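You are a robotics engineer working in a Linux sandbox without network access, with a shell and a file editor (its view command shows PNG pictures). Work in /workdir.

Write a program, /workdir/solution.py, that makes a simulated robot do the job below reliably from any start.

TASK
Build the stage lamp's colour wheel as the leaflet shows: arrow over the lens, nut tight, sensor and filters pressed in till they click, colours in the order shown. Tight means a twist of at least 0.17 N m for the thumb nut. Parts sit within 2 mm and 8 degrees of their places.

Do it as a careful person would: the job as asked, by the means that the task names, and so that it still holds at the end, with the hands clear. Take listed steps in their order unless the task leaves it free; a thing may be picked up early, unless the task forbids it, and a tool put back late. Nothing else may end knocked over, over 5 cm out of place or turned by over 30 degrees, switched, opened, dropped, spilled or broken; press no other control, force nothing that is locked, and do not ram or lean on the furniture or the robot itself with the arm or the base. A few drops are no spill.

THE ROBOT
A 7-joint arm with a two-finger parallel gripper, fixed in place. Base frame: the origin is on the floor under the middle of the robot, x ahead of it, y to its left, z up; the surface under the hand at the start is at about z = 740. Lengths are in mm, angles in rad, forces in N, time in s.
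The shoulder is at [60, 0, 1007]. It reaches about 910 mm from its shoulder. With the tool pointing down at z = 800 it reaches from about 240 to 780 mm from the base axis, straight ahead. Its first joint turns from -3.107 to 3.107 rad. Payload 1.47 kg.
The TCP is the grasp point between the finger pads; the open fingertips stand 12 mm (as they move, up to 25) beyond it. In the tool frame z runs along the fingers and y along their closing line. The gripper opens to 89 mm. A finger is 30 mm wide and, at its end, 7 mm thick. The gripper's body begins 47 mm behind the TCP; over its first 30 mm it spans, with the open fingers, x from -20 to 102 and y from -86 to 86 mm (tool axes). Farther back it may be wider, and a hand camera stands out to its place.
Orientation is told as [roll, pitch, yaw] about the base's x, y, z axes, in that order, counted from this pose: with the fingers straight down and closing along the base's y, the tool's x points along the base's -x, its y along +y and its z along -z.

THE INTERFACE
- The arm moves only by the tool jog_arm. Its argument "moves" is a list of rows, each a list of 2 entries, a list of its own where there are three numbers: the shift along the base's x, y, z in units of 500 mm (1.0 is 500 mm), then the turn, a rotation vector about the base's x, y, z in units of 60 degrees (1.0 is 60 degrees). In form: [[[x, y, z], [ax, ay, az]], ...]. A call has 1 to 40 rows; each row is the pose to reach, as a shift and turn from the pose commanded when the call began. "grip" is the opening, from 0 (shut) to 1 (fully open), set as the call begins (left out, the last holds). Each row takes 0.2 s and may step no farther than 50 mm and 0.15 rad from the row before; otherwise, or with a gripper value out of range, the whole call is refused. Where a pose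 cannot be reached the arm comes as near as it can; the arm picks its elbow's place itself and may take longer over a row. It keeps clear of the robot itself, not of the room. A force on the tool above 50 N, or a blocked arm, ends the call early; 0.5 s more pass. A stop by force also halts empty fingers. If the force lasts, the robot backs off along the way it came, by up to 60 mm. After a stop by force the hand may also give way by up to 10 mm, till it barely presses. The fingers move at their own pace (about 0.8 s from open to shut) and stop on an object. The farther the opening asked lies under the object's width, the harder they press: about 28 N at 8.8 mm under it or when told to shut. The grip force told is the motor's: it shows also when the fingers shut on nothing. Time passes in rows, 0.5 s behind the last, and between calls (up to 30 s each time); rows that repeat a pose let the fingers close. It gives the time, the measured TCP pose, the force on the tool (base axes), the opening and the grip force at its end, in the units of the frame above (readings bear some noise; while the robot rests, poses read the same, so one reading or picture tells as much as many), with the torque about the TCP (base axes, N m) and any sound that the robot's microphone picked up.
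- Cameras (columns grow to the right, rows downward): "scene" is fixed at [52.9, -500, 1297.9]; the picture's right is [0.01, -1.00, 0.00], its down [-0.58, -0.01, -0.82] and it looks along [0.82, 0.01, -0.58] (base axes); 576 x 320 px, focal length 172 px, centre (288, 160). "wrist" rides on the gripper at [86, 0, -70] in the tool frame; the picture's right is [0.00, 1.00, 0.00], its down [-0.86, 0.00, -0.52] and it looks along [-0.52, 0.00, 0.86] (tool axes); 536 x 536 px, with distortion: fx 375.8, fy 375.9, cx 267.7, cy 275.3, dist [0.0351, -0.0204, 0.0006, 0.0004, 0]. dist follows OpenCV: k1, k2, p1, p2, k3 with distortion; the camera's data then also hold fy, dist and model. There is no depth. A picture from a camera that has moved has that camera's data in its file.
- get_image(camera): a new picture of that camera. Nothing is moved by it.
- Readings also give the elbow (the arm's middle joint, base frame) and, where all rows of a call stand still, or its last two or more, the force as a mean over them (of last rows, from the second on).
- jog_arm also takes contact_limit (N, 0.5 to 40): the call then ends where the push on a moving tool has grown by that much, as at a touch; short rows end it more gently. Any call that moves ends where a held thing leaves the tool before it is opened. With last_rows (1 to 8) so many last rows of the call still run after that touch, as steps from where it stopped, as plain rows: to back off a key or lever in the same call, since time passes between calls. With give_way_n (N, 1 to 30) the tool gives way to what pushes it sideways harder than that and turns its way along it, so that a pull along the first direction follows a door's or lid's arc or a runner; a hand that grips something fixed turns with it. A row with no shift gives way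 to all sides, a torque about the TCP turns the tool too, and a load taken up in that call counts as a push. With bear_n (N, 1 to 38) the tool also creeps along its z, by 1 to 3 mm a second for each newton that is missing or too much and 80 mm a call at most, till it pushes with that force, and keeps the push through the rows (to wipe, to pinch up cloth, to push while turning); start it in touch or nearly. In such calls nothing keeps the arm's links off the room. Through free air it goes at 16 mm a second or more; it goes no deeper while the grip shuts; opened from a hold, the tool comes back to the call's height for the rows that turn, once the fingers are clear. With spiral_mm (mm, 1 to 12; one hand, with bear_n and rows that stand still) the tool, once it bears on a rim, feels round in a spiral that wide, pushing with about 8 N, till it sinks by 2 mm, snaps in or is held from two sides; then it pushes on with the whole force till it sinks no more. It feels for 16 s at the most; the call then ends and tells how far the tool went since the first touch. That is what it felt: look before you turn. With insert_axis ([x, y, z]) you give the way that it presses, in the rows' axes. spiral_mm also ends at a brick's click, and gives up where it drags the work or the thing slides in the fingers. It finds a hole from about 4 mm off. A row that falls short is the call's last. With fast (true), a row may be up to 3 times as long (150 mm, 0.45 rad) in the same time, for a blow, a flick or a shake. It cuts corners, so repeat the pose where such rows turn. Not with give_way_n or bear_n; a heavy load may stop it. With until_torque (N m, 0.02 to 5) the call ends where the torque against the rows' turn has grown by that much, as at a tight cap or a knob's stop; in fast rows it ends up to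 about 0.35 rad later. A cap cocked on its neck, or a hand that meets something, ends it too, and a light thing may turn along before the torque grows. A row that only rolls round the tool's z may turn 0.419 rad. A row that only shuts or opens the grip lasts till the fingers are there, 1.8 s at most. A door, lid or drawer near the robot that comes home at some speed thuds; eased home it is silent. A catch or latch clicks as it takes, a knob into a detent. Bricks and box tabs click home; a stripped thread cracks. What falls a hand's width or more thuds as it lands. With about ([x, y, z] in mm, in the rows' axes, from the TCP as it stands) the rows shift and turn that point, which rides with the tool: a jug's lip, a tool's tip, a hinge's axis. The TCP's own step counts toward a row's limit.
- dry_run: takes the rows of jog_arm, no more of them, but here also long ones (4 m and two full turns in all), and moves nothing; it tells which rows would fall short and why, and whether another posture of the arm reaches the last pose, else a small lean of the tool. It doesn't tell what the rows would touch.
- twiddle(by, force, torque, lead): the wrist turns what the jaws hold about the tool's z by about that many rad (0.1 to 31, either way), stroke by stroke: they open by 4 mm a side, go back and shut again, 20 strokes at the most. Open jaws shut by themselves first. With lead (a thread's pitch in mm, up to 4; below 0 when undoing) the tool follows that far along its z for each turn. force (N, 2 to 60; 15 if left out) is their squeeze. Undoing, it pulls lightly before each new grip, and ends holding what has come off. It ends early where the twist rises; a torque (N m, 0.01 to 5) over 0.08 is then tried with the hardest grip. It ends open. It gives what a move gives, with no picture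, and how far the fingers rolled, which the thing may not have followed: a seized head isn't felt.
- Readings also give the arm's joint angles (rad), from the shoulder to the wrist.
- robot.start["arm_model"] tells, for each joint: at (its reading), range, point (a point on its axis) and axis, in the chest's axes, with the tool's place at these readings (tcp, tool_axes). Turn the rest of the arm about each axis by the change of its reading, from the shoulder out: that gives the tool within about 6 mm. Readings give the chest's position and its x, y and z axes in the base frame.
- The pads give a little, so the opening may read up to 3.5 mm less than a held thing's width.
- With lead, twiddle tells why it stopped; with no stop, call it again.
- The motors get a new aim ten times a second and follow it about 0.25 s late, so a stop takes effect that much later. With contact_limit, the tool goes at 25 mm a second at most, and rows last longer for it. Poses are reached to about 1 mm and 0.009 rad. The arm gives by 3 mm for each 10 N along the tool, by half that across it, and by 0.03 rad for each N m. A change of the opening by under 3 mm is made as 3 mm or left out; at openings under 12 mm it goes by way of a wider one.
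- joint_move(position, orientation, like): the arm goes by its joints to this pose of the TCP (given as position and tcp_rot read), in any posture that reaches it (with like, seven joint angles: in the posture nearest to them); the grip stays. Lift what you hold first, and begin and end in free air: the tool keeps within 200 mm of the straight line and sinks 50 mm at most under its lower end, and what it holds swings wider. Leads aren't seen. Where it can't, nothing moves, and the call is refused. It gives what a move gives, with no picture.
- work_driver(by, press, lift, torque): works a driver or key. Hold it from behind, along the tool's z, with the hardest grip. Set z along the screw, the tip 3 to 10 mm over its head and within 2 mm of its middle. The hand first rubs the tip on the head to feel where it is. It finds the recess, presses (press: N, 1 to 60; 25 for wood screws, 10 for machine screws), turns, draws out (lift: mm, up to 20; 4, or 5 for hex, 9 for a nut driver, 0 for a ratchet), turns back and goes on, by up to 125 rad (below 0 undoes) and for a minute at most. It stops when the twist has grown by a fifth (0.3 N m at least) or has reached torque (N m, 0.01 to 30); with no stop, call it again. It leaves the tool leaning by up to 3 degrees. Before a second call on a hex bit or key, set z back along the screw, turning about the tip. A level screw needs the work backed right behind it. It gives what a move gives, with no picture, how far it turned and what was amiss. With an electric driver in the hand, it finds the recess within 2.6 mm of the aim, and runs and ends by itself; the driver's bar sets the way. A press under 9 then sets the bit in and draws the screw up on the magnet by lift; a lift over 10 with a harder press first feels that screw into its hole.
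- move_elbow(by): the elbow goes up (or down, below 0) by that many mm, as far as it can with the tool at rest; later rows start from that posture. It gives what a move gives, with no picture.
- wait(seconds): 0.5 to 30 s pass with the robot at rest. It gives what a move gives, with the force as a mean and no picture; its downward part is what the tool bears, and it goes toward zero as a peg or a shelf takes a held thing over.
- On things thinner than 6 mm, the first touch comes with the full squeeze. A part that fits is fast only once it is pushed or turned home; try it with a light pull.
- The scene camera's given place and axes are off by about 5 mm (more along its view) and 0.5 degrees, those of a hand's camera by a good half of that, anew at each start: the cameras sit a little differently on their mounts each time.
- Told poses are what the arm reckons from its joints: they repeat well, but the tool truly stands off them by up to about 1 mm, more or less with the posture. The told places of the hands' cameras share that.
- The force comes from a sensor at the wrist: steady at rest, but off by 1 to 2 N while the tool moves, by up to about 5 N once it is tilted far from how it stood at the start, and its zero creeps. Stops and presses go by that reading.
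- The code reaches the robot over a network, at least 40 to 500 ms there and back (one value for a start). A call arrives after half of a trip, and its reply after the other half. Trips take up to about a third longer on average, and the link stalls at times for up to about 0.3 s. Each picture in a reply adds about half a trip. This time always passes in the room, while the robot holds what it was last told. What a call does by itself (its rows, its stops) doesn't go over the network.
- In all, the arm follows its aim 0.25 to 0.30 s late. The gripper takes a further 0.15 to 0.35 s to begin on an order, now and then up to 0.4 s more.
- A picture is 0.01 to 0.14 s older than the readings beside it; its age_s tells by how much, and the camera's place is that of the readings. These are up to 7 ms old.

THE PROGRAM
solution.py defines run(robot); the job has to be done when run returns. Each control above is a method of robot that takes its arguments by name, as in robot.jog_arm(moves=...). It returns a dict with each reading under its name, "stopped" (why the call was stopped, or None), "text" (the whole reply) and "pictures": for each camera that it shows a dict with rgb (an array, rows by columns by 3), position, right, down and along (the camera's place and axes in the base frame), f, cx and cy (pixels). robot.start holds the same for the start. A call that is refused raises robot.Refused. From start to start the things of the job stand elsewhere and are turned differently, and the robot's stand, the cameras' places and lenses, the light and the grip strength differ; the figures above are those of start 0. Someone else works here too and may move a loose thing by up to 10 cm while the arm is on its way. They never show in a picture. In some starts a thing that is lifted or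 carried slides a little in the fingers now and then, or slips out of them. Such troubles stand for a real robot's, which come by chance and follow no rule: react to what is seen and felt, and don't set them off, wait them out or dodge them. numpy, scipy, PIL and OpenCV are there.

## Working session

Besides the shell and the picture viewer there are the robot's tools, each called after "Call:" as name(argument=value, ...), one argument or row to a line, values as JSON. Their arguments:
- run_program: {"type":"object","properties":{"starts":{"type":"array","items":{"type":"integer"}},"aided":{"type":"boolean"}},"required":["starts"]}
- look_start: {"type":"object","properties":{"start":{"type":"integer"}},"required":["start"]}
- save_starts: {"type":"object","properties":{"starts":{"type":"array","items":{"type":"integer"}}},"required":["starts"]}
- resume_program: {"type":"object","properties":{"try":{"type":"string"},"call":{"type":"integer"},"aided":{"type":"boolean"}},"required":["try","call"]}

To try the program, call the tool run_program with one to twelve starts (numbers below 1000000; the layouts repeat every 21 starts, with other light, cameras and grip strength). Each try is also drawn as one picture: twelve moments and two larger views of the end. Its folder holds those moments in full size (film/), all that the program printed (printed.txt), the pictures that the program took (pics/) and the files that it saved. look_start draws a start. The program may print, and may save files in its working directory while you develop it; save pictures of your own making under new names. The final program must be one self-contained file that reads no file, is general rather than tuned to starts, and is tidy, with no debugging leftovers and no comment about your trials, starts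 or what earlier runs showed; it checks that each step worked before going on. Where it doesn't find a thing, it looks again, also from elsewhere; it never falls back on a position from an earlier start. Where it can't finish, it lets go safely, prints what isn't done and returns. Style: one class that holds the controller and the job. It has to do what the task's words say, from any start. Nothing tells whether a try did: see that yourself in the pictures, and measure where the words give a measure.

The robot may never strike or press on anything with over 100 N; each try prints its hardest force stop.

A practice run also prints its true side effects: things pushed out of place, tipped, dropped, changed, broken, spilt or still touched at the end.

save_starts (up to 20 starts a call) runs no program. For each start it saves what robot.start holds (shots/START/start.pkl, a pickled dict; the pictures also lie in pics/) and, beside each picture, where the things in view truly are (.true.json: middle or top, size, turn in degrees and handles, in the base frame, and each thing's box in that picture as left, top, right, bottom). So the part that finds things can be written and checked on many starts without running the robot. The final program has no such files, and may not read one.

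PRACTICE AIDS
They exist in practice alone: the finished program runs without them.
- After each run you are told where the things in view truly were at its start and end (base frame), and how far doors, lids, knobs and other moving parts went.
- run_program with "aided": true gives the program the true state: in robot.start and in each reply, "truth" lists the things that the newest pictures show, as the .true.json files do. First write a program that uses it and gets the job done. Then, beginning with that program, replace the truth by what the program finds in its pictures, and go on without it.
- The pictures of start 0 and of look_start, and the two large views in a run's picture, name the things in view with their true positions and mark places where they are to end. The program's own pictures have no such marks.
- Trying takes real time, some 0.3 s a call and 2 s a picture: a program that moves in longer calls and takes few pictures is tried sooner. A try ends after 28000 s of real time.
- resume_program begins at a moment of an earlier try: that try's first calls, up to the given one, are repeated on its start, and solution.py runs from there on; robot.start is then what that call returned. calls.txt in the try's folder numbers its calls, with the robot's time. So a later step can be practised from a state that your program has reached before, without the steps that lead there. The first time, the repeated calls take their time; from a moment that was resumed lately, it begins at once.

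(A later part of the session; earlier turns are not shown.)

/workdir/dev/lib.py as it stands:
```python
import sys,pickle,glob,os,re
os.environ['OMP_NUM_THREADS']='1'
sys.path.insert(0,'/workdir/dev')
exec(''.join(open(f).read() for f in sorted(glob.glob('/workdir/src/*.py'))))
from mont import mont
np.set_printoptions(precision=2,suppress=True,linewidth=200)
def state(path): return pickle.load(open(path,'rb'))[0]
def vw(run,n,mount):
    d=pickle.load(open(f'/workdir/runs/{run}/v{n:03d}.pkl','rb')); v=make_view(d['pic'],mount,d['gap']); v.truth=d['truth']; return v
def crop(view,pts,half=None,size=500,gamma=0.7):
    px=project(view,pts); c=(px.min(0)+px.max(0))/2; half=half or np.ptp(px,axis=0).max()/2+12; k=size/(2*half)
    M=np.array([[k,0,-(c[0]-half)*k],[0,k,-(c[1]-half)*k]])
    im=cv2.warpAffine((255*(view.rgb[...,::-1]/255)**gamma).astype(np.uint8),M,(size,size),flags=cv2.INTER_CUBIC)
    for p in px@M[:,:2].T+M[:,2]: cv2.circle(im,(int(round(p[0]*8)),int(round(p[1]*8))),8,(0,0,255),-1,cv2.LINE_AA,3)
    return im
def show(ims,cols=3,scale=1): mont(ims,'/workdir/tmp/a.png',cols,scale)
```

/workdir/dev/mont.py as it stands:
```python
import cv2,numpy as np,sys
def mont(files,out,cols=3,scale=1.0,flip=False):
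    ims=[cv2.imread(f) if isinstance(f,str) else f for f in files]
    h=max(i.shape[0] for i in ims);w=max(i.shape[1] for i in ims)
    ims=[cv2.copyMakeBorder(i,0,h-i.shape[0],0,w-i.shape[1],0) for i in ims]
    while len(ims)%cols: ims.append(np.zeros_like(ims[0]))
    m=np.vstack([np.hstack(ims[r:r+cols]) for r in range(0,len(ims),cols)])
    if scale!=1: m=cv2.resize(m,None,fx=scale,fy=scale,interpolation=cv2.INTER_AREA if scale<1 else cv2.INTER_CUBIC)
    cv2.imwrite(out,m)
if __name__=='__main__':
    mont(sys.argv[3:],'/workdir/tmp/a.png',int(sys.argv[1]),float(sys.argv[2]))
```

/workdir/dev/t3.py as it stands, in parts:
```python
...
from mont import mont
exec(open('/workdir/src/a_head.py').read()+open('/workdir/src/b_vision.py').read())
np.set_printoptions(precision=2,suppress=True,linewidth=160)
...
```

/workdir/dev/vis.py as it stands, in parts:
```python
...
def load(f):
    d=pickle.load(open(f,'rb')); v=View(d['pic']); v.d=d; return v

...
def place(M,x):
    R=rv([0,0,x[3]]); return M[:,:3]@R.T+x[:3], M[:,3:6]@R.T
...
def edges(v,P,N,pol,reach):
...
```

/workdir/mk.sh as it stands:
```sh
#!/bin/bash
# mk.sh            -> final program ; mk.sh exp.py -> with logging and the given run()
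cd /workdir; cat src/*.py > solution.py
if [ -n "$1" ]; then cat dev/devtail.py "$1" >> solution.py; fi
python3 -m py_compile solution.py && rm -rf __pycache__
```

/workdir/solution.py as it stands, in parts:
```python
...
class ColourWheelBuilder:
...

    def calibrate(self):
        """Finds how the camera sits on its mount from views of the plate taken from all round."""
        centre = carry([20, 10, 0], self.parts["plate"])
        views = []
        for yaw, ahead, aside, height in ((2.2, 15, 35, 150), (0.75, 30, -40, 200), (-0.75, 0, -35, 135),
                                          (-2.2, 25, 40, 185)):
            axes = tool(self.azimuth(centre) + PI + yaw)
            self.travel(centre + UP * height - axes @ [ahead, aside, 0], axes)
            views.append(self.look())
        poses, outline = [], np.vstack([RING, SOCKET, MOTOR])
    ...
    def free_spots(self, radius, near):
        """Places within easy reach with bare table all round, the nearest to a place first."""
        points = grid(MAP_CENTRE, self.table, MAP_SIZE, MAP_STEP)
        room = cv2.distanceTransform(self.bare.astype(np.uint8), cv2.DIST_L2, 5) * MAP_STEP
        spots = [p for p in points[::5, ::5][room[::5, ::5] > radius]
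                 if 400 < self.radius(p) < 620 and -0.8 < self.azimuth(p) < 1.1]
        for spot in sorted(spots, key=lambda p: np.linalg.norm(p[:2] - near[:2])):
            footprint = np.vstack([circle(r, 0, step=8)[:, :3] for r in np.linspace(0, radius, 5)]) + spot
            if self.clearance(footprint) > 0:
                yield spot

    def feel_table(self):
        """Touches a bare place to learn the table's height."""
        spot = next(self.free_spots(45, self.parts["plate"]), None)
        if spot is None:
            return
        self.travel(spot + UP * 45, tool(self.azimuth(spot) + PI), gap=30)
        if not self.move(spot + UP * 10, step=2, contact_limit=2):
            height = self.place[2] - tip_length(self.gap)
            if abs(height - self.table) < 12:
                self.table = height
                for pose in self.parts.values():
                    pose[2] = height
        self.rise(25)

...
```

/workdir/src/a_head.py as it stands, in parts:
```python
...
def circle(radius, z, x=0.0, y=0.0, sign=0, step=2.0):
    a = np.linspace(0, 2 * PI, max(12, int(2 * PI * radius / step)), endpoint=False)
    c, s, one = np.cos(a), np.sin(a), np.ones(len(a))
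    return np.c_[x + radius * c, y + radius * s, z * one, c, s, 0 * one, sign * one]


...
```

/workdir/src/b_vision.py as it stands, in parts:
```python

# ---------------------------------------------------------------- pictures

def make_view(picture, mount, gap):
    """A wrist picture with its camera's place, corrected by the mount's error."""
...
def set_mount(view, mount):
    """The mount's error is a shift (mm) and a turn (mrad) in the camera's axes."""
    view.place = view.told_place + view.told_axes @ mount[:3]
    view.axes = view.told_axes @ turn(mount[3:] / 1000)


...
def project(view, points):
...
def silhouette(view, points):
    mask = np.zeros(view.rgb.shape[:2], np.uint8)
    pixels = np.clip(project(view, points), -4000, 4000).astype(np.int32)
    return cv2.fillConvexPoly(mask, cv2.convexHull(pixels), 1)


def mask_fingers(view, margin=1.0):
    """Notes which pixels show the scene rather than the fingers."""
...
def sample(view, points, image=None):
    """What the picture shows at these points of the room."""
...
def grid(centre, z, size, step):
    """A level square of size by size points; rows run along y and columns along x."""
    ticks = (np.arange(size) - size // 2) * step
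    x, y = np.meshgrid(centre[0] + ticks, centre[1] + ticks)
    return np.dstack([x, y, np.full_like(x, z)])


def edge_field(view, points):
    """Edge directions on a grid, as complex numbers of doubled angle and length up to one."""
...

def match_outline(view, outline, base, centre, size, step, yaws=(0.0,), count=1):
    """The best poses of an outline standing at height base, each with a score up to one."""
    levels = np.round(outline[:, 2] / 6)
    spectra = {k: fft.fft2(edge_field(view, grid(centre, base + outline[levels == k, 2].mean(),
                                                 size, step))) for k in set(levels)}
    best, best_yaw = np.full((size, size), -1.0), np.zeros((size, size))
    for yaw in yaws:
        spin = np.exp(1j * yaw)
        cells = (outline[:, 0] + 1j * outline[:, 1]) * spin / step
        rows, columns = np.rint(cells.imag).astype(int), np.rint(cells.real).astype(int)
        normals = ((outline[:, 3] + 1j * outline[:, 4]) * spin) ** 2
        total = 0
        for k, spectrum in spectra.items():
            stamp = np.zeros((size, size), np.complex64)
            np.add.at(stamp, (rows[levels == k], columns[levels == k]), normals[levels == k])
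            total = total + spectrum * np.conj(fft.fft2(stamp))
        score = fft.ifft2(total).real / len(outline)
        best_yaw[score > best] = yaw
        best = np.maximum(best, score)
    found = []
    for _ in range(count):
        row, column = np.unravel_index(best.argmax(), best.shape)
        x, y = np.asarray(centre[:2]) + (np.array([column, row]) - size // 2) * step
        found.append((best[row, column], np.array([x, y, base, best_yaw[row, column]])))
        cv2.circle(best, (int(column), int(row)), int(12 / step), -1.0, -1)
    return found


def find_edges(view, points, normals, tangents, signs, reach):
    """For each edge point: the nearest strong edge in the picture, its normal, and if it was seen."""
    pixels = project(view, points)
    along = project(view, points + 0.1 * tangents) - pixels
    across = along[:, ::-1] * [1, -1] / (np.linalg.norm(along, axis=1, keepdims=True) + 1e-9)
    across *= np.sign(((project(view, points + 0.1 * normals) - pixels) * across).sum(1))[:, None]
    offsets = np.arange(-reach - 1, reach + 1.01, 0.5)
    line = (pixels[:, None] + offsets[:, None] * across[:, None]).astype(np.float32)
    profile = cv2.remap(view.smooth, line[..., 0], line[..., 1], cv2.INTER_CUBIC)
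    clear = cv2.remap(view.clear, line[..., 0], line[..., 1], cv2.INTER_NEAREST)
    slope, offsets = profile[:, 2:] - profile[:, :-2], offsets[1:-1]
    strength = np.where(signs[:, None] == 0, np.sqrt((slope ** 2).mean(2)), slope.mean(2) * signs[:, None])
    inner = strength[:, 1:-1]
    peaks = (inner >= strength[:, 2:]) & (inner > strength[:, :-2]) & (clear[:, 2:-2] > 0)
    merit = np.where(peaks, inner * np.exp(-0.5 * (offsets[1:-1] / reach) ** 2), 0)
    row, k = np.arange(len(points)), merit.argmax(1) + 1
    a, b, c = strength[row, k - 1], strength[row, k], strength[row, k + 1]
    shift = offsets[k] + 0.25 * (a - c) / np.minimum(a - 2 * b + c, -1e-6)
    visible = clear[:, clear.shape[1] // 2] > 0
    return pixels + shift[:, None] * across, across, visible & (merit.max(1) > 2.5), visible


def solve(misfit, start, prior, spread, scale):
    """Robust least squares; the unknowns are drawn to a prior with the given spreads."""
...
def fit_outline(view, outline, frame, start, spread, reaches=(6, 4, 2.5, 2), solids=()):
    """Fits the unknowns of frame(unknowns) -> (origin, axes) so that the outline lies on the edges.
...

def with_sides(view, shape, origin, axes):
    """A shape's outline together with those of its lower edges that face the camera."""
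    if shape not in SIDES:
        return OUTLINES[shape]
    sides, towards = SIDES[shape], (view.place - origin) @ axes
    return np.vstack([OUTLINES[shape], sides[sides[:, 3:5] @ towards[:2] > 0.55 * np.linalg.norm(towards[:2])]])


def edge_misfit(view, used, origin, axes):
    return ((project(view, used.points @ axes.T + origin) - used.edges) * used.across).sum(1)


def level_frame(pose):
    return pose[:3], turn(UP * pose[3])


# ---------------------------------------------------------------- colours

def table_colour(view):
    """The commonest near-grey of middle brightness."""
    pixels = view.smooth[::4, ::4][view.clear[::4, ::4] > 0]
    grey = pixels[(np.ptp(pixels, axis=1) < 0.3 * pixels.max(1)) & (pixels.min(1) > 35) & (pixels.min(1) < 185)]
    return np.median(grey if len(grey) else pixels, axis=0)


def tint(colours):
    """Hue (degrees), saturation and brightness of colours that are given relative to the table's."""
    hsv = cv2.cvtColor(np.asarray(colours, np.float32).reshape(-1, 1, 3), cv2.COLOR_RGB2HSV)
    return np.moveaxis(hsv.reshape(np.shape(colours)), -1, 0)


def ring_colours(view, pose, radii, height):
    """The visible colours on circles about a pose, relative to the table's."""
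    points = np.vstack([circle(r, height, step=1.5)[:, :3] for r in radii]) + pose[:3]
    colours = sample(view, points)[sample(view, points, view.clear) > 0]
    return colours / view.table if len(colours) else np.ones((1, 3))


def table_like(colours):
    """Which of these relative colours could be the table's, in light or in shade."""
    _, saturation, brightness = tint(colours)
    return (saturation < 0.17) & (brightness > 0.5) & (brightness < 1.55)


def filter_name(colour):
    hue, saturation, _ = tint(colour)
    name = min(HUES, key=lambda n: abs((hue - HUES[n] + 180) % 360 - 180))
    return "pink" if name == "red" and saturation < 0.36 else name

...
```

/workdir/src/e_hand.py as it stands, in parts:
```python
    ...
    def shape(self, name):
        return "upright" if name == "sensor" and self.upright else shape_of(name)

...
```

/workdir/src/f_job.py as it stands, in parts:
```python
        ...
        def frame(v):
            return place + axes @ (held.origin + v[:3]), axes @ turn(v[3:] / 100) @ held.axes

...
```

View /workdir/tmp/a.png

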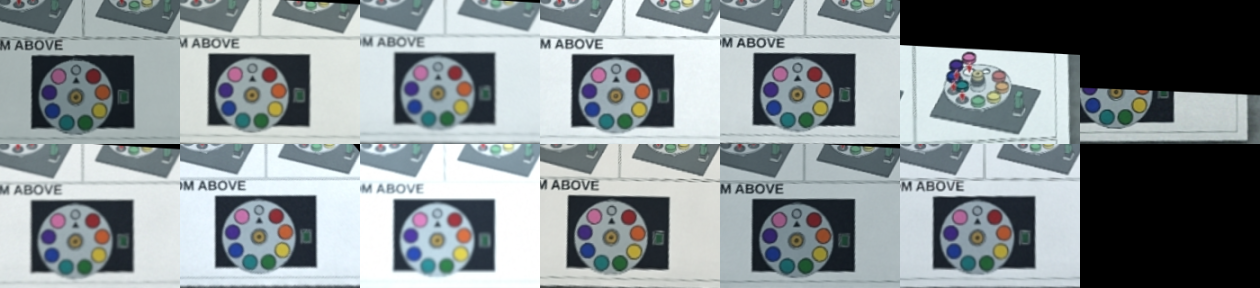

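```bash
cd /workdir && cat > tmp/e.py <<'E'
exec(open('/workdir/dev/lib.py').read())
ims=[]
for d in sorted(glob.glob('/workdir/runs/01[467]*')):
    r=os.path.basename(d); s=state(d+'/state_prep.pkl'); mid,nrm,half=s['leaflet']; T=None
    for f in sorted(glob.glob(d+'/v*.pkl')):
        for t in pickle.load(open(f,'rb'))['truth'] or []:
            if t['name']=='leaflet': T=t
        if T: break
    print(r,mid,np.degrees(np.arctan2(nrm[1],nrm[0])).round(),half,T and (T['centre'],T['yaw']))
    if r in('017_start10','017_start11'):
        for f in sorted(glob.glob(d+'/v*.pkl'))[:4]:
            v=vw(r,int(f[-7:-4]),s['mount']); im=np.ascontiguousarray(v.rgb[...,::-1]); side=np.array([nrm[1],-nrm[0]])
            for p in project(v,np.c_[mid+np.linspace(-half,half,30)[:,None]*side,np.full(30,740)]): cv2.circle(im,(int(p[0]),int(p[1])),4,(0,0,255),-1)
            ims.append(im)
show(ims,4,0.5)
E
python3 tmp/e.py
```

```text
014_start2 [774.5  74. ] 0.0 212.0 ([863.0, 72.0, 873.0], -90.0)
016_start0 [822.5 116. ] 0.0 218.0 ([914.0, 115.0, 873.0], -91.0)
016_start1 [816.5  15.5] 0.0 214.0 ([909.0, 10.0, 873.0], -90.0)
016_start3 [812.37 100.13] -1.0 214.0 ([903.0, 93.0, 873.0], -91.0)
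016_start4 [804.65 112.02] 4.0 217.0 ([896.0, 112.0, 873.0], -86.0)
017_start10 [882.5 154. ] 0.0 248.0 ([871.0, 182.0, 873.0], -88.0)
017_start11 [919.97  76.06] -1.0 254.0 ([1011.0, 105.0, 873.0], -91.0)
017_start12 [822.5 114. ] 0.0 212.0 ([909.0, 110.0, 873.0], -90.0)
017_start5 [767.05 254.08] -1.0 216.0 ([859.0, 248.0, 873.0], -91.0)
017_start6 [794.01  79.96] -4.0 214.0 ([884.0, 70.0, 873.0], -94.0)
017_start7 [765.79 161.82] 1.0 216.0 ([859.0, 160.0, 873.0], -90.0)
017_start8 [822.5 166. ] 0.0 212.0 ([909.0, 160.0, 873.0], -90.0)
017_start9 [781.46  48.04] -1.0 214.0 ([871.0, 42.0, 873.0], -91.0)
```

View /workdir/tmp/a.png

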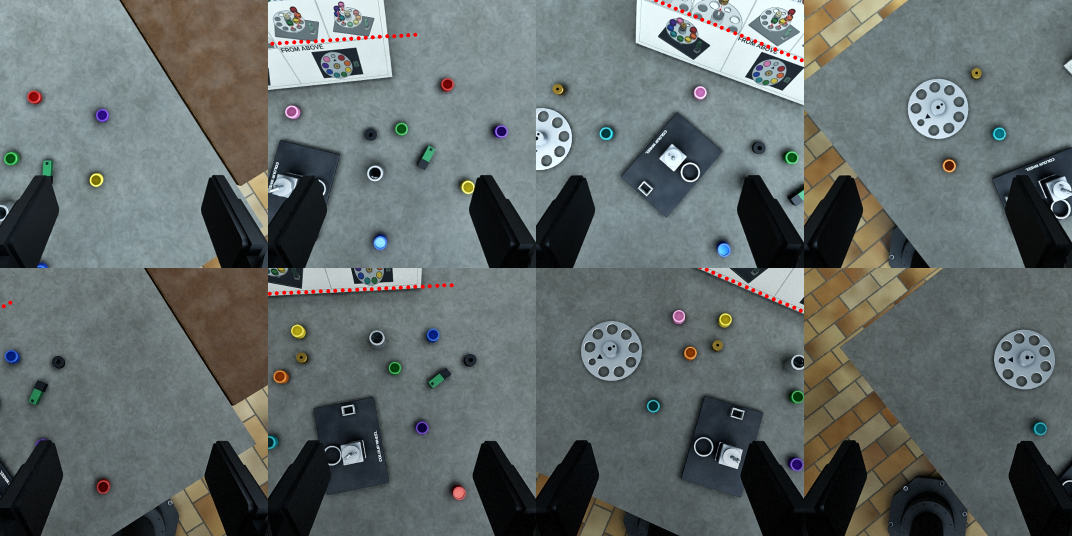

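```bash
cd /workdir && cp -r src src_v1 && cat > src/a_head.py <<'E'
"""Builds the stage lamp's colour wheel in the leaflet's order.

Lens barrel, sensor, disc, collar, thumb nut, then the eight filters. All parts are found with
the wrist camera. A pose is (x, y, z of the underside, yaw). The plate's own frame has its origin
under the motor shaft, x towards the sensor socket and y towards the lens ring; the disc's frame
has its y along the arrow; a lying part's frame has its x towards the part's top end.
Units are mm, rad and N.
"""
from types import SimpleNamespace

import cv2
import numpy as np
from scipy import fft
from scipy.spatial.transform import Rotation

PI = np.pi
UP = np.array([0.0, 0.0, 1.0])

# The leaflet: the colours clockwise from the arrow, seen from above, and the order of the steps.
WHEEL = ["red", "orange", "yellow", "green", "teal", "blue", "purple", "pink"]
STEPS = ["barrel", "sensor", "disc", "collar", "nut",
         "green", "yellow", "orange", "red", "pink", "purple", "blue", "teal"]
HUES = dict(red=0, orange=24, yellow=49, green=131, teal=185, blue=224, purple=263, pink=328)
TIGHT, TIGHT_ENOUGH = 0.25, 0.2

# The kit's measures. Round parts have a radius, a bore radius and a height.
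PLATE_TOP, RING_TOP, SOCKET_TOP, MOTOR_TOP, FLANGE_TOP, SHAFT_TOP = 9.0, 17.7, 20.4, 46.4, 55.2, 92.0
LENS_Y, SOCKET_X = 52.0, 92.0
DISC_RADIUS, DISC_TOP, HUB_TOP, HOLE_CIRCLE, HOLE_RADIUS = 71.0, 4.0, 18.0, 52.0, 13.2
SENSOR_LENGTH, THREAD_LENGTH = 54.0, 6.0
ROUND = dict(barrel=(17.0, 12.85, 30.0), collar=(14.0, 5.5, 9.0), nut=(11.9, 3.2, 15.0),
             filter=(14.5, 10.9, 14.0))
LEAFLET_HALF, LEAFLET_HEIGHT, LEAFLET_LEAN = 210.0, 270.0, 0.5

# The hand, and the wrist camera in the tool's frame.
TOOL_DOWN = np.diag([-1.0, 1.0, -1.0])
OPEN = 88.8
CAMERA_PLACE = np.array([86.2, 0.0, -69.4])
CAMERA_AXES = np.array([[0.0, -0.8559, -0.5172], [1.0, 0.0, 0.0], [0.0, -0.5172, 0.8559]])
LEANS, TIPPING_LEAN = (0.0, 0.3, 0.5, 0.7, 0.85, 1.0), 0.96

# Stations to look from: azimuth and radius about the shoulder, height over the table, lean.
SURVEY = [(azimuth, 520, 335, 0.6) for azimuth in (-0.55, -0.07, 0.41, 0.89)]
WIDE_SURVEY = ([(azimuth, 620, 300, 0.8) for azimuth in (-0.75, -0.3, 0.17, 0.65, 1.1)]
               + [(azimuth, 400, 300, 0.45) for azimuth in (1.1, 0.5, -0.1, -0.7)])
MAP_CENTRE, MAP_SIZE, MAP_STEP = (550.0, 100.0), 360, 4.0


class Mishap(Exception):
    """A step did not go as planned."""


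# ---------------------------------------------------------------- geometry

def turn(vector):
    return cv2.Rodrigues(np.asarray(vector, float))[0]


def turn_of(matrix):
    return Rotation.from_matrix(matrix).as_rotvec()


def wrap(angle):
    return (angle + PI) % (2 * PI) - PI


def heading(angle):
    return np.array([np.cos(angle), np.sin(angle), 0.0])


def apart(a, b):
    """The level distance between two places."""
    return np.hypot(a[0] - b[0], a[1] - b[1])


def level_frame(pose):
    return pose[:3], turn(UP * pose[3])


def carry(points, pose):
    """Points of a part's own frame in the base frame."""
    return np.asarray(points, float) @ turn(UP * pose[3]).T + pose[:3]


# ---------------------------------------------------------------- the parts' shapes
# An outline has one row per edge point: place, outward normal, and +1 / -1 where the outside
# is known to be lighter / darker than the inside (0: either).

def circle(radius, z, x=0.0, y=0.0, sign=0, step=2.0):
    a = np.linspace(0, 2 * PI, max(12, int(2 * PI * radius / step)), endpoint=False)
    c, s, one = np.cos(a), np.sin(a), np.ones(len(a))
    return np.c_[x + radius * c, y + radius * s, z * one, c, s, 0 * one, sign * one]


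def polygon(corners, z, sign=0, step=2.0, inset=2.0):
    rows = []
    for a, b in zip(np.array(corners, float), np.roll(corners, -1, axis=0)):
        length = np.linalg.norm(b - a)
        along = (b - a) / length
        for d in np.linspace(inset, length - inset, max(2, int(length / step))):
            rows.append([*(a + d * along), z, along[1], -along[0], 0, sign])
    return np.array(rows)


def box(x0, x1, y0, y1, z, **options):
    return polygon([(x1, y0), (x1, y1), (x0, y1), (x0, y0)], z, **options)


def cylinder(radius, bottom, top):
    return np.vstack([circle(radius, z, step=4)[:, :3] for z in (bottom, top)])


def block(half_x, half_y, *levels):
    return np.vstack([box(-half_x, half_x, -half_y, half_y, z, step=8, inset=0)[:, :3] for z in levels])


HOLES = {name: HOLE_CIRCLE * heading(PI / 2 - (k + 1) * 2 * PI / 9) for k, name in enumerate(WHEEL)}
MOTOR_BODY = block(22, 22, PLATE_TOP, MOTOR_TOP)
PLATE_MARKS = np.vstack([circle(21.5, RING_TOP, 0, LENS_Y, -1), circle(17.4, RING_TOP, 0, LENS_Y, 1),
                         box(SOCKET_X - 10.5, SOCKET_X + 10.5, -13.5, 13.5, SOCKET_TOP, sign=-1),
                         box(-20.8, 20.8, -20.8, 20.8, MOTOR_TOP, sign=-1, inset=3)])
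DISC_FACE = np.vstack([circle(DISC_RADIUS - 0.2, DISC_TOP, step=3), circle(8.85, DISC_TOP, 0, HOLE_CIRCLE, step=3),
                       polygon([(0, 39), (-6.9, 27), (6.9, 27)], DISC_TOP + 0.8, sign=1, step=1)])
ALL_ROUND, ACROSS, ENDWISE = np.radians(np.arange(0, 360, 10)), (0, PI), (-PI / 2, PI / 2)
ON_END = np.array([[0.0, 0, 1], [0, -1, 0], [1, 0, 0]])


def make_shape(kind, lie, hull, holds, outline=None, sides=None, posts=None, tipping=None, floor=1.5):
    """A kind of part in one of the ways in which it can rest.

    hull: points that enclose it. holds: (fingertips' place, width, tool yaws) for each way to grip it.
    outline: its upper edges, or None if it is known by its silhouette. sides: its lower edges.
    posts: (x, y, radius, top) of cylinders that the hand keeps clear of. floor: the fingertips' least height.
    tipping: the grip's x and width by which it is tipped up, and the origin, axes and lie that it then has.
    """
    top = hull[:, 2].max()
    return SimpleNamespace(kind=kind, lie=lie, hull=hull, holds=holds, outline=outline, sides=sides, top=top,
                           posts=posts or [(0, 0, np.hypot(hull[:, 0], hull[:, 1]).max(), top)],
                           tipping=tipping, floor=floor, round=kind in ROUND and lie != "lying")


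def round_shapes(kind, grip_height):
    radius, bore, height = ROUND[kind]
    hull, holds = cylinder(radius, 0, height), [((0, 0, grip_height), 2 * radius, ALL_ROUND)]
    outline = np.vstack([circle(radius - 0.45, height, step=1.5), circle(bore, height, step=1.0)])
    sides = circle(radius - 0.3, DISC_TOP if kind == "filter" else 0.3, step=1)
    foot = np.array([-height / 2, 0, radius])
    return [
        make_shape(kind, "upright", hull, holds, outline, sides),
        make_shape(kind, "inverted", hull, holds, outline, sides, tipping=(
            18.7 - radius, 2 * radius, np.array([-radius, 0, height / 2]), turn([0, -PI / 2, 0]).T * [1, 1, 1] @ np.diag([1, 1, 1]) @ np.diag([1, 1, 1]), "lying")),
        make_shape(kind, "lying", hull @ ON_END.T + foot,
                   [((0, 0, radius - 9), 2 * radius, ACROSS), ((0, 0, radius - 9), height, ENDWISE)],
                   tipping=(min(18.7 - height / 2, 8.5), 2 * radius, foot, ON_END, "upright"))]


def sensor_shapes():
    """Its green end is the thinner one, and lies 2 degrees low."""
    half, slope = SENSOR_LENGTH / 2, turn([0, np.radians(2), 0])
    posts = [(x, 0, 13, 20) for x in (-18, 0, 18)]
    return [
        make_shape("sensor", "upright", np.vstack([block(7, 10, 0, 20), block(6, 9, SENSOR_LENGTH)]),
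                   [((0, 0, 32), 18.0, ACROSS), ((0, 0, 32), 12.0, ENDWISE)],
                   box(-5.7, 5.7, -8.7, 8.7, SENSOR_LENGTH - 0.2, step=0.7),
                   np.vstack([box(-5.9, 5.9, -8.9, 8.9, 20.3, step=0.7), box(-6.8, 6.8, -9.8, 9.8, 0.3, step=1)])),
        make_shape("sensor", "lying", block(half, 10, 0, 14),
                   [((11, 0, 2), 18.0, ACROSS), ((0, 0, 2), SENSOR_LENGTH, ENDWISE)],
                   np.vstack([box(-26.7, -7, -9.8, 9.8, 14.0), box(-6.8, 26.7, -8.8, 8.8, 12.6)]), posts=posts,
                   tipping=(10, 18.0, np.array([-half, 0, 7.8]), slope @ ON_END, "upright")),
        make_shape("sensor", "on edge", block(half, 7, 0, 20),
                   [((11, 0, 4), 12.0, ACROSS), ((0, 0, 4), SENSOR_LENGTH, ENDWISE)],
                   np.vstack([box(-26.7, -7, -6.8, 6.8, 20.0), box(-6.8, 26.7, -5.8, 5.8, 18.6)]), posts=posts,
                   tipping=(10, 12.0, np.array([-half, 0, 10.8]), slope @ ON_END @ turn(UP * PI / 2), "upright"))]


SHAPES = {(shape.kind, shape.lie): shape for shape in [
    *round_shapes("barrel", 19.0), *round_shapes("collar", 2.0), *round_shapes("nut", 6.0),
    *round_shapes("filter", 6.0), *sensor_shapes(),
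    make_shape("disc", "upright",
               np.vstack([circle(r, z, step=10)[:, :3] for r, z in ((DISC_RADIUS, 0), (50, 0), (30, 0), (16, HUB_TOP))]),
               [((0, 0, DISC_TOP + 2.5), 32.0, ALL_ROUND)],
               np.vstack([DISC_FACE, circle(4.4, HUB_TOP, sign=1, step=1), circle(2.75, HUB_TOP, 0, -10.5, sign=1, step=1),
                          *[circle(HOLE_RADIUS, DISC_TOP, x, y, sign=1, step=3) for x, y, _ in HOLES.values()]]),
               posts=[(0, 0, DISC_RADIUS, DISC_TOP), (0, 0, 16, HUB_TOP)], floor=DISC_TOP + 1.5),
    make_shape("plate", "upright", MOTOR_BODY, [],
               np.vstack([PLATE_MARKS, box(-85, 112, -60, 80, PLATE_TOP, sign=1, step=5)]),
               posts=[(0, 0, 6, SHAFT_TOP), (0, 0, 29, FLANGE_TOP), (0, LENS_Y, 22, RING_TOP),
                      (SOCKET_X, 0, 17, SOCKET_TOP)])]}
PLATE, DISC, FILTER = (SHAPES[kind, "upright"] for kind in ("plate", "disc", "filter"))
LAID_OUT = [DISC, SHAPES["sensor", "lying"], *(SHAPES[kind, "upright"] for kind in ROUND)]


def kind_of(name):
    return "filter" if name in WHEEL else name


def plate_distance(points, plate):
    """How far points lie outside the plate's slab; below zero within it."""
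    local = (np.asarray(points)[..., :3] - plate[:3]) @ turn(UP * plate[3])
    return np.max([np.abs(local[..., 0] - 13.5) - 98.5, np.abs(local[..., 1] - 10) - 70,
                   local[..., 2] - PLATE_TOP], axis=0)


# ---------------------------------------------------------------- the hand and its grips

def tool(yaw, lean=0.0):
    """Tool axes with the camera towards yaw + pi; a lean swings the fingertips to that side."""
    return turn(UP * yaw) @ turn([0, lean, 0]) @ TOOL_DOWN


def tip_length(gap):
    """How far the fingertips stand beyond the TCP at this opening."""
    return np.sqrt(49.0 ** 2 - (gap / 2 - 11) ** 2) - 23.9


def grip_setting(gap):
    return float(np.clip((gap + 0.4) / OPEN, 0, 1))


def hand_points(gap):
    """Points on the fingers, the gripper's body, the camera and the wrist, in the tool frame."""
    tip, half = tip_length(gap), gap / 2
    fingers = [(half, tip), (half + 7.5, tip), (half + 11, tip - 12), (half + 12, tip - 27),
               (half + 14, tip - 42), (half + 30, tip - 55), (half + 42, tip - 62)]
    points = [(x, side * y, z) for x in (-15, -7.5, 0, 7.5, 15) for side in (-1, 1) for y, z in fingers]
    points += [(x, y, z) for w, z in ((20, -47), (30, -90)) for x in (-w, 0, w) for y in range(-56, 57, 14)]
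    points += [(x, y, z) for x, z in ((72, -47), (88, -54), (103, -63), (115, -90), (55, -90))
               for y in (-24, -12, 0, 12, 24)]
    points += [(50 * np.cos(a), 50 * np.sin(a), z) for a in np.arange(12) * PI / 6 for z in range(-290, -120, 40)]
    return np.array(points, float)


def make_grip(point, width, yaw, lean=0.0):
    """A grip in a part's frame: where the fingertips go, what they span, and how the tool stands."""
    return SimpleNamespace(point=np.array(point, float), width=width, yaw=yaw, lean=lean, opening=width + 16)


def grips_on(shape, leans=(0.0,)):
    return [make_grip((x, y, max(z - 2.5, shape.floor) if lean else z), width, yaw, lean)
            for lean in leans for (x, y, z), width, yaws in shape.holds for yaw in yaws]


def grip_pose(pose, grip):
    """The tool's place and axes for a grip on a part at this pose."""
    axes = tool(pose[3] + grip.yaw, grip.lean)
    behind = min(15.0, 2.5 / max(np.tan(grip.lean), 0.01))
    corner = carry(grip.point, pose) + heading(pose[3] + grip.yaw) * behind
    return corner - axes @ [-15, 0, tip_length(grip.width)], axes


def hover(place, axes):
    """From where the camera sees what the fingers are to take at a place."""
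    return place + UP * 25 - axes[:, 2] * 45
E
python3 - <<'E'
p='/workdir/src/a_head.py'; s=open(p).read()
s=s.replace("turn([0, -PI / 2, 0]).T * [1, 1, 1] @ np.diag([1, 1, 1]) @ np.diag([1, 1, 1])","turn([0, PI / 2, 0])")
open(p,'w').write(s)
exec(s); print(turn([0,PI/2,0]).round(), SHAPES['filter','lying'].hull.min(0),SHAPES['filter','lying'].hull.max(0))
E
```

```text
[[ 0.  0.  1.]
 [ 0.  1.  0.]
 [-1.  0.  0.]] [ -7.         -14.35241091   0.        ] [ 7.         14.35241091 29.        ]
```

```bash
cd /workdir && python3 - <<'E'
p='src/b_vision.py'; s=open(p).read()
a=s.index('def match_outline'); b=s.index('def find_edges')
s=s[:a]+'''def edges_of(view, shape, origin, axes):
    """The outline that a shape shows in a view: its upper and its near lower edges, or its silhouette."""
    camera = (view.place - origin) @ axes
    if shape.sides is not None:
        near = shape.sides[:, 3:5] @ camera[:2] > 0.55 * np.linalg.norm(camera[:2])
        return np.vstack([shape.outline, shape.sides[near]])
    if shape.outline is not None:
        return shape.outline
    level = shape.top / 2
    flat = camera[:2] + (shape.hull[:, :2] - camera[:2]) * (camera[2] - level) / (camera[2] - shape.hull[:, 2:])
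    corners = cv2.convexHull(flat.astype(np.float32))[:, 0] @ [1, 1j]
    corners = np.r_[corners, corners[0]]
    run = np.r_[0, np.cumsum(np.abs(np.diff(corners)))]
    points = np.interp(np.linspace(0, run[-1], 80, endpoint=False), run, corners)
    normals = np.exp(1j * np.angle(np.roll(points, -1) - np.roll(points, 1))) * -1j
    return np.c_[points.real, points.imag, np.full(80, level), normals.real, normals.imag, np.zeros((80, 2))]


def match_outline(view, outline_at, base, centre, span, step, yaws=(0.0,), count=1):
    """The best poses in a square for an outline, given for each yaw, at height base; each with a score up to one."""
    size, spectra = fft.next_fast_len(int(span / step)), {}
    best, best_yaw = np.full((size, size), -1.0), np.zeros((size, size))
    for yaw in yaws:
        outline, spin, total = outline_at(yaw), np.exp(1j * yaw), 0
        cells = (outline[:, 0] + 1j * outline[:, 1]) * spin / step
        rows, columns = np.rint(cells.imag).astype(int), np.rint(cells.real).astype(int)
        normals = ((outline[:, 3] + 1j * outline[:, 4]) * spin) ** 2
        levels = np.round(outline[:, 2] / 6)
        for level in set(levels):
            own, stamp = levels == level, np.zeros((size, size), np.complex64)
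            if level not in spectra:
                spectra[level] = fft.fft2(edge_field(view, grid(centre, base + outline[own, 2].mean(), size, step)))
            np.add.at(stamp, (rows[own], columns[own]), normals[own])
            total = total + spectra[level] * np.conj(fft.fft2(stamp))
        score = fft.ifft2(total).real / len(outline)
        best_yaw[score > best] = yaw
        best = np.maximum(best, score)
    found = []
    for _ in range(count):
        row, column = np.unravel_index(best.argmax(), best.shape)
        x, y = np.asarray(centre[:2]) + (np.array([column, row]) - size // 2) * step
        found.append((best[row, column], np.array([x, y, base, best_yaw[row, column]])))
        cv2.circle(best, (int(column), int(row)), int(12 / step), -1.0, -1)
    return found


'''+s[b:]
a=s.index('def with_sides')
s=s[:a]+'''def edge_misfit(view, used, origin, axes):
    return ((project(view, used.points @ axes.T + origin) - used.edges) * used.across).sum(1)


def fit_pose(view, shape, pose):
    """The level pose near this one at which a shape fits the picture, and the share of edges that agree."""
    outline = shape.outline if shape.round else edges_of(view, shape, *level_frame(pose))
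    return fit_outline(view, outline, level_frame, pose, [5, 5, 1e-3, 1e-3 if shape.round else 0.2])[:2]


# ---------------------------------------------------------------- telling the parts apart

def table_colour(view):
    """The commonest near-grey of middle brightness."""
    pixels = view.smooth[::4, ::4][view.clear[::4, ::4] > 0]
    grey = pixels[(np.ptp(pixels, axis=1) < 0.3 * pixels.max(1)) & (pixels.min(1) > 35) & (pixels.min(1) < 185)]
    return np.median(grey if len(grey) else pixels, axis=0)


def tint(view, colours):
    """Hue (degrees), saturation and brightness of colours, relative to the table's."""
    hsv = cv2.cvtColor(np.asarray(colours / view.table, np.float32).reshape(-1, 1, 3), cv2.COLOR_RGB2HSV)
    return np.moveaxis(hsv.reshape(np.shape(colours)), -1, 0)


def tint_at(view, points):
    """The middle tint of those points that are in view."""
    colours = sample(view, points)[sample(view, points, view.clear) > 0]
    return tint(view, np.median(colours, axis=0) if len(colours) else view.table)


def body_tint(view, shape, pose):
    """The hue within a shape's silhouette, the share of it that is coloured, and its brighter side's brightness."""
    inside = cv2.erode(silhouette(view, carry(shape.hull, pose)), np.ones((3, 3))) & view.clear
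    colours = view.smooth[inside > 0]
    if len(colours) < 20:
        return 0.0, 0.0, 1.0
    hue, saturation, brightness = tint(view, colours)
    coloured, peak = saturation > 0.2, colours.max(1)
    # Burnt-out and very dark pixels have a false hue.
    true = coloured & (peak > 50) & (peak < 240)
    spokes = np.exp(1j * np.radians(hue[true if true.sum() > 5 else slice(None)]))
    middle = np.angle(spokes.mean()) + np.median(np.angle(spokes / spokes.mean()))
    return np.degrees(middle) % 360, coloured.mean(), np.percentile(brightness, 75)


def identify(view, shape, pose):
    """The part's name if the colours at this pose suit its shape, else None."""
    if shape.kind == "sensor":
        spots = [(0, 0)] * 2 if shape.lie == "upright" else [(-17, 0), (6, 0)]
        plug, board = (tint_at(view, carry(grid(spot, shape.top - 1, 5, 2.0), pose)) for spot in spots)
        suits = 115 < board[0] < 170 and board[1] > 0.15 and (shape.lie == "upright" or plug[2] < 0.8 * board[2])
        return "sensor" if suits else None
    if shape.kind not in ROUND:
        return shape.kind
    hue, coloured, brightness = body_tint(view, shape, pose)
    if shape.round:
        radius, bore, height = ROUND[shape.kind]
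        rim, hole = (tint_at(view, circle(r, height, step=1)[:, :3] + pose[:3]) for r in ((radius + bore) / 2, 0.4 * bore))
        suits = dict(filter=rim[1] > 0.14 and rim[2] > 0.9, barrel=rim[1] < 0.2 and rim[2] > 1.1,
                     collar=rim[1] < 0.45 and rim[2] < 1.45 and hole[2] < 0.4 * rim[2],
                     nut=20 < hue < 60 and rim[1] > 0.18 and hole[2] < 0.5 * rim[2])
    else:
        suits = dict(filter=coloured > 0.7, barrel=coloured < 0.3 and brightness > 1.2,
                     collar=brightness < 1.1 and 170 < hue < 270, nut=20 < hue < 60 and coloured > 0.6)
    if not suits[shape.kind]:
        return None
    return min(HUES, key=lambda n: abs((hue - HUES[n] + 180) % 360 - 180)) if shape.kind == "filter" else shape.kind


def detect(view, shape, base, centre, span):
    """Parts of one shape that rest at height base within a square: (score, name, pose) each."""
    step, degrees, least, count = {"plate": (2.5, 3, 0.42, 1), "disc": (2.0, 4, 0.42, 1), "sensor": (1.5, 6, 0.55, 8)}.get(
        shape.kind, (1.0, 360, 0.66, 14) if shape.round else (1.5, 6, 0.55, 2))
    yaws = np.radians(np.arange(0, 180 if shape.lie != "upright" or shape.kind == "sensor" else 360, degrees))
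    found = []
    if shape.outline is None or (shape.kind, shape.lie) == ("sensor", "upright"):
        # What shows of these changes across the picture, so it is searched tile by tile.
        tiles = grid(centre, base, int(span // 80) | 1, 80).reshape(-1, 3)
        for tile in tiles[sample(view, tiles, cv2.dilate(view.clear, np.ones((41, 41)))) > 0]:
            found += match_outline(view, lambda yaw: edges_of(view, shape, tile, turn(UP * yaw)),
                                   base, tile, 140, step, yaws, 2)
    else:
        yaws = np.r_[yaws, yaws + PI] if shape.kind == "sensor" else yaws
        found = match_outline(view, lambda yaw: shape.outline, base, centre, span, step, yaws, count)
    hits = []
    for score, pose in found:
        for turned in [pose] + [pose + [0, 0, 0, PI]] * (shape.kind == "sensor" and shape.lie != "upright"):
            name = score > least and identify(view, shape, turned)
            if name:
                hits.append((score, name, turned))
    return hits


def find_arrow(view, pose):
    """The disc's pose with that yaw, of the nine that fit its holes, at which the arrow's place is dark."""
    poses = [pose + [0, 0, 0, k * 2 * PI / 9] for k in range(9)]
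    spots = [carry(grid((0, 31.5), DISC_TOP, 3, 1.5), turned) for turned in poses]
    light = np.array([sample(view, s).mean() if sample(view, s, view.clear).all() else np.nan for s in spots])
    if np.isnan(light).all() or np.nanmin(light) > 0.65 * np.nanmedian(light):
        return pose
    return poses[np.nanargmin(light)]


def map_table(views, z):
    """Where the table is bare, and the leaflet's lower edge as (middle, normal, half length)."""
    points = grid(MAP_CENTRE, z, MAP_SIZE, MAP_STEP)
    bare, border = np.zeros((2, MAP_SIZE, MAP_SIZE), bool)
    for view in views:
        _, saturation, brightness = tint(view, sample(view, points))
        plain = (saturation < 0.17) & (sample(view, points, view.clear) > 0)
        white = cv2.morphologyEx((plain & (brightness > 1.45)).astype(np.uint8), cv2.MORPH_CLOSE, np.ones((2, 2)))
        white = cv2.morphologyEx(white, cv2.MORPH_OPEN, np.ones((5, 5))) > 0
        grey = (plain & (brightness > 0.5) & (brightness < 1.55) & ~white).astype(np.uint8)
        grey = cv2.morphologyEx(grey, cv2.MORPH_OPEN, np.ones((3, 3))) > 0
        bare |= grey
        border |= white & ~np.roll(white, 1, axis=1) & np.roll(grey, 5, axis=1) & np.roll(grey, 9, axis=1)
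    spots, best = points[border][:, :2], (0, None, None)
    for angle in np.radians(np.arange(-50, 50, 1.0)):
        counts, bins = np.histogram(spots @ heading(angle)[:2], np.arange(300, 1300, 3.0))
        counts = np.convolve(counts, [1, 1, 1], "same")
        best = max(best, (counts.max(), angle, bins[counts.argmax()] + 1.5), key=lambda b: b[0])
    count, angle, depth = best
    if count < 36:
        return bare, None
    normal, side = heading(angle)[:2], heading(angle + PI / 2)[:2]
    along = spots[np.abs(spots @ normal - depth) < 6] @ side
    middles = np.arange(along.min() - LEAFLET_HALF, along.max() + LEAFLET_HALF, 2.0)
    votes = (np.abs(along - middles[:, None]) < LEAFLET_HALF + 3).sum(1)
    middles = middles[votes >= votes.max() - 2]
    return bare, (normal * (depth - 4) + side * middles.mean(), normal, LEAFLET_HALF + np.ptp(middles) / 2)
'''
open(p,'w').write(s)
E
cat > src/c_arm.py <<'E'


# ---------------------------------------------------------------- the controller and the job

class ColourWheelBuilder:
    """Drives the arm, keeps track of the parts and builds the wheel."""

    def __init__(self, robot):
        self.robot = robot
        self.model = robot.start["arm_model"]
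        self.chest = np.array(robot.start["chest position"], float)
        self.shoulder = self.chest + self.model["point"][0]
        self.mount = np.zeros(6)
        self.table = 740.0
        self.bare = self.leaflet = None
        self.poses, self.shapes = {}, {}
        self.fitted, self.dropped = [], set()
        self.held, self.heard = None, ""
        self.note(robot.start)
        self.aim = (self.place, self.axes)

    # ------------------------------------------------------------ the arm's model

    def azimuth(self, place):
        return np.arctan2(place[1] - self.shoulder[1], place[0] - self.shoulder[0])

    def split(self, place, axes):
        """The tool's yaw, unwound as the last joint's range needs it, and its swing from upright."""
        swing = np.cross(-UP, axes[:, 2])
        size = np.linalg.norm(swing)
        swing *= np.arctan2(size, -axes[2, 2]) / max(size, 1e-12)
        level = turn(-swing) @ axes @ TOOL_DOWN
        azimuth = self.azimuth(place)
        return azimuth + (np.arctan2(level[1, 0], level[0, 0]) - azimuth) % (2 * PI), swing

    def twist(self, place, axes):
        """How far the last joint has to stand from the middle of its range."""
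        return abs(self.split(place, axes)[0] - self.azimuth(place) - PI)

    def forward(self, joints):
        """The tool's place and axes at these joint angles, with each joint's point and axis."""
        model, axes, origin, points, lines = self.model, np.eye(3), self.chest, [], []
        for point, line, change in zip(np.array(model["point"]), np.array(model["axis"]), joints - model["at"]):
            points.append(origin + axes @ point)
            lines.append(axes @ line)
            axes = axes @ turn(line * change)
            origin = points[-1] - axes @ point
        return origin + axes @ model["tcp"], axes @ np.array(model["tool_axes"]).T, np.array(points), np.array(lines)

    def posture(self, place, axes):
        """Elbow-up joint angles for a pose, or None unless they are well inside the arm's ranges."""
        yaw, swing = self.split(place, axes)
        azimuth, free = self.azimuth(place), [0, 1, 3, 4, 5, 6]
        outward = swing @ heading(azimuth - PI / 2)
        joints = np.array([azimuth, 0.5, 0, 1.7, 0, 0.9 - 1.3 * outward, PI + azimuth - yaw])
        for _ in range(40):
            at, at_axes, points, lines = self.forward(joints)
            error = np.r_[(place - at) / 300, cv2.Rodrigues(axes @ at_axes.T)[0].ravel()]
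            if np.abs(error).max() < 2e-3:
                inside = 0.66 < joints[3] < 2.95 and abs(joints[4]) < 1.3 and abs(joints[6]) < 2.62
                return joints if inside and abs(joints[1]) < 1.9 and joints[5] > -1.5 else None
            slopes = np.vstack([np.cross(lines, at - points).T / 300, lines.T])[:, free]
            change = np.linalg.solve(slopes.T @ slopes + 1e-3 * np.eye(6), slopes.T @ error)
            joints[free] += change * min(1.0, 0.4 / np.abs(change).max())
        return None

    def reaches(self, place, axes):
        """Whether the arm can take a pose, and look at it first."""
        return all(self.posture(at, axes) is not None for at in (place, hover(place, axes)))

    def clearance(self, points, without=None):
        """The least distance of these points from the known things on the table."""
        gaps = [plate_distance(points, self.poses["plate"]).min()] if "plate" in self.poses else []
        for name, pose in self.poses.items():
            if name != without and not (self.held and name == self.held.name):
                for x, y, radius, top in self.shapes[name].posts:
                    offsets = points - carry([x, y, top], pose)
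                    gaps.append(np.maximum(np.hypot(offsets[:, 0], offsets[:, 1]) - radius, offsets[:, 2]).min())
        if self.leaflet:
            middle, normal, half = self.leaflet
            offset, height = points[:, :2] - middle, points[:, 2] - self.table
            gaps.append(np.max([height * np.sin(LEAFLET_LEAN) - offset @ normal * np.cos(LEAFLET_LEAN),
                                np.abs(offset @ [-normal[1], normal[0]]) - half,
                                height - LEAFLET_HEIGHT], axis=0).min() - 5)
        return min(gaps, default=100.0)

    def hand_clearance(self, place, axes, gap, without=None):
        return self.clearance(hand_points(gap) @ axes.T + place, without)

    # ------------------------------------------------------------ moving

    def note(self, reply):
        """Takes in the readings of a reply, and notices if the held part is gone."""
        self.reply, self.stopped = reply, reply.get("stopped") or ""
        self.place = np.array(reply["position"], float)
        self.axes = Rotation.from_euler("xyz", reply["tcp_rot"]).as_matrix() @ TOOL_DOWN
        self.force = np.array(reply["contact_force"], float)
        self.gap = reply["finger_gap"]
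        self.heard += str(reply.get("heard") or "")
        if self.held and (self.gap < self.held.gap - 4 or "left the tool" in self.stopped):
            name, back = self.held.name, self.aim[0] - self.place
            self.held, self.aim = None, (self.place, self.axes)
            self.poses[name] = np.r_[(self.place + back * 80 / max(np.linalg.norm(back), 80))[:2], self.table, 0.0]
            self.dropped.add(name)
            raise Mishap(f"the {name} slipped out of the fingers")

    def between(self, end, step):
        """Poses on the straight way from the aim to an end, the end included."""
        start = self.aim
        (yaw, swing), (end_yaw, end_swing) = self.split(*start), self.split(*end)
        angle = abs(end_yaw - yaw) + np.linalg.norm(end_swing - swing)
        count = int(np.ceil(max(np.linalg.norm(end[0] - start[0]) / step, angle / 0.135, 1)))
        return [(start[0] + (end[0] - start[0]) * t,
                 turn(swing + (end_swing - swing) * t) @ tool(yaw + (end_yaw - yaw) * t))
                for t in np.arange(1, count + 1) / count]

    def follow(self, poses, **options):
        """Goes through poses, one row each; tells whether it got to the last."""
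        for first in range(0, len(poses), 20):
            part, (origin, origin_axes) = poses[first:first + 20], self.aim
            rows = [[((p - origin) / 500).tolist(), (turn_of(a @ origin_axes.T) * 3 / PI).tolist()] for p, a in part]
            self.note(self.robot.jog_arm(moves=rows, **options))
            place, axes = part[-1]
            if self.stopped:
                way = place - origin
                place = origin + way * np.clip((self.place - origin) @ way / max(way @ way, 1e-9), 0, 1)
            off, twist = self.place - place, turn_of(self.axes @ axes.T)
            self.aim = (place + off * (np.abs(off) > 1.0), self.axes if np.abs(twist).max() > 0.012 else axes)
            if self.stopped or np.abs(off).max() > 12 or np.abs(twist).max() > 0.08:
                return False
        return True

    def move(self, place, axes=None, step=45.0, **options):
        """Goes straight to a pose; tells whether it got there."""
        return self.follow(self.between((place, self.aim[1] if axes is None else axes), step), **options)

    def move_to_height(self, z, **options):
        return self.move(np.r_[self.aim[0][:2], z], **options)

    def rise(self, height, **options):
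        return self.move(self.aim[0] + UP * height, **options)

    def settle(self, place):
        """Corrects the aim until what the tool carries is where it would be with the TCP at this place."""
        for _ in range(2):
            tip = self.held.origin if self.held else np.array([0, 0, tip_length(self.gap)])
            off = place + self.aim[1] @ tip - self.place - self.axes @ tip
            if np.abs(off[:2]).max() < 0.65:
                break
            self.move(self.aim[0] + off * (np.abs(off) > 0.6))
            self.aim = (place, self.aim[1])

    def set_gap(self, gap):
        self.note(self.robot.jog_arm(moves=[[[0, 0, 0], [0, 0, 0]]], grip=grip_setting(gap)))

    def nudge(self, shift, count, **options):
        """Shifts the aim in even rows, for moves in contact, where the tool stands off its aim."""
        rows = [[(np.array(shift) * k / count / 500).tolist(), [0, 0, 0]] for k in range(1, count + 1)]
        self.note(self.robot.jog_arm(moves=rows, **options))
        self.aim = (self.place, self.axes)

    def swing_to(self, place, axes):
        """Goes to a pose high over the table by the joints, into the elbow-up posture; tells whether it could."""
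        joints, angles = self.posture(place, axes), Rotation.from_matrix(axes @ TOOL_DOWN).as_euler("xyz")
        if joints is None:
            return False
        try:
            self.note(self.robot.joint_move(position=place.tolist(), orientation=angles.tolist(), like=joints.tolist()))
        except self.robot.Refused:
            return False
        self.aim = (self.place, self.axes)
        return True

    def travel(self, place, axes, gap=None):
        """Goes to a pose over the things on the table. A held part is carried low, where a fall does no harm."""
        body = hand_points(max(self.gap, gap or 0))
        if self.held:
            body = np.vstack([body, self.held.hull @ self.held.axes.T + self.held.origin])
        way, heights = [self.aim, *self.between((place, axes), 27 if self.held else 36)], []
        for k, (at, at_axes) in enumerate(way):
            points = body @ at_axes.T + np.r_[at[:2], 0]
            z = self.table + (18 if self.held else 40) - points[:, 2].min()
            z = max(z, min(way[0][0][2], place[2]) if self.held and 0 < k < len(way) - 1 else at[2])
            while self.clearance(points + UP * z) < 13 and z < self.table + 330:
                z += 6
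            heights.append(z)
        rows_apart = np.abs(np.arange(len(way)) - np.arange(len(way))[:, None])
        heights = (np.array(heights) - 30 * np.maximum(rows_apart - 1, 0)).max(1)
        arrived = heights[0] < self.aim[0][2] + 1 or self.move_to_height(heights[0])
        options = {} if gap is None else dict(grip=grip_setting(gap))
        arrived = arrived and self.follow([(np.r_[p[:2], z], a) for (p, a), z in zip(way[1:], heights[1:])], **options)
        if not (arrived and (heights[-1] < place[2] + 1 or self.move(place, axes))):
            raise Mishap("the hand did not get where it was sent")
E
cat > src/d_see.py <<'E'

    # ------------------------------------------------------------ finding things

    def look(self):
        return make_view(self.robot.get_image(camera="wrist")["pictures"]["wrist"], self.mount, self.gap)

    def look_from(self, stations):
        views = []
        for azimuth, radius, height, lean in stations:
            place = np.r_[self.shoulder[:2], self.table + height] + radius * heading(azimuth)
            axes = tool(azimuth + PI, lean)
            if views or min(self.place[2], place[2]) < self.table + 290 or not self.swing_to(place, axes):
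                self.travel(place, axes, gap=OPEN)
            views.append(self.look())
        return views

    def survey(self, stations=SURVEY):
        return self.look_from(stations[::-1] if self.azimuth(self.place) > 0.2 else stations)

    def look_over(self, spot):
        """A view from straight above a spot."""
        radius = np.clip(apart(spot, self.shoulder) - 35, 380, 660)
        return self.look_from([(self.azimuth(spot), radius, 215, 0.6)])[0]

    def sightings(self, views, shapes, base):
        """All that these views show of these shapes at a height: (score, name, pose, shape), the best first."""
        found = []
        for view in views:
            distance = (base - view.place[2]) / view.axes[2, 2]
            centre = view.place + view.axes[:, 2] * distance
            for shape in shapes:
                found += [(score, name, find_arrow(view, pose) if shape is DISC else pose, shape)
                          for score, name, pose in detect(view, shape, base, centre, 1.75 * distance)]
        return sorted(found, key=lambda f: -f[0])

    def take_in(self, views, shapes=LAID_OUT):
        """Notes the parts that these views show on the table; a place can hold one part only."""
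        taken = {name: self.poses[name] for name in self.poses if name == "plate" and PLATE not in shapes}
        for _, name, pose, shape in self.sightings(views, shapes, self.table):
            if name not in taken and name not in self.fitted and all(
                    apart(pose, other) > {"plate": 55, "disc": 60}.get(n, 22) for n, other in taken.items()):
                taken[name] = self.poses[name] = pose
                self.shapes[name] = shape
        return taken

    def calibrate(self, higher):
        """Finds how the camera sits on its mount from views of the plate taken from all round."""
        centre = carry([20, 10, 0], self.poses["plate"])
        views, poses = [], []
        for yaw, ahead, aside, height in ((2.2, 15, 35, 150), (0.75, 30, -40, 200), (-0.75, 0, -35, 135),
                                          (-2.2, 25, 40, 185)):
            axes = tool(self.azimuth(centre) + PI + yaw)
            self.travel(centre + UP * (height + higher) - axes @ [ahead, aside, 0], axes, gap=OPEN)
            view = self.look()
            hits = detect(view, PLATE, self.table, centre, 480)
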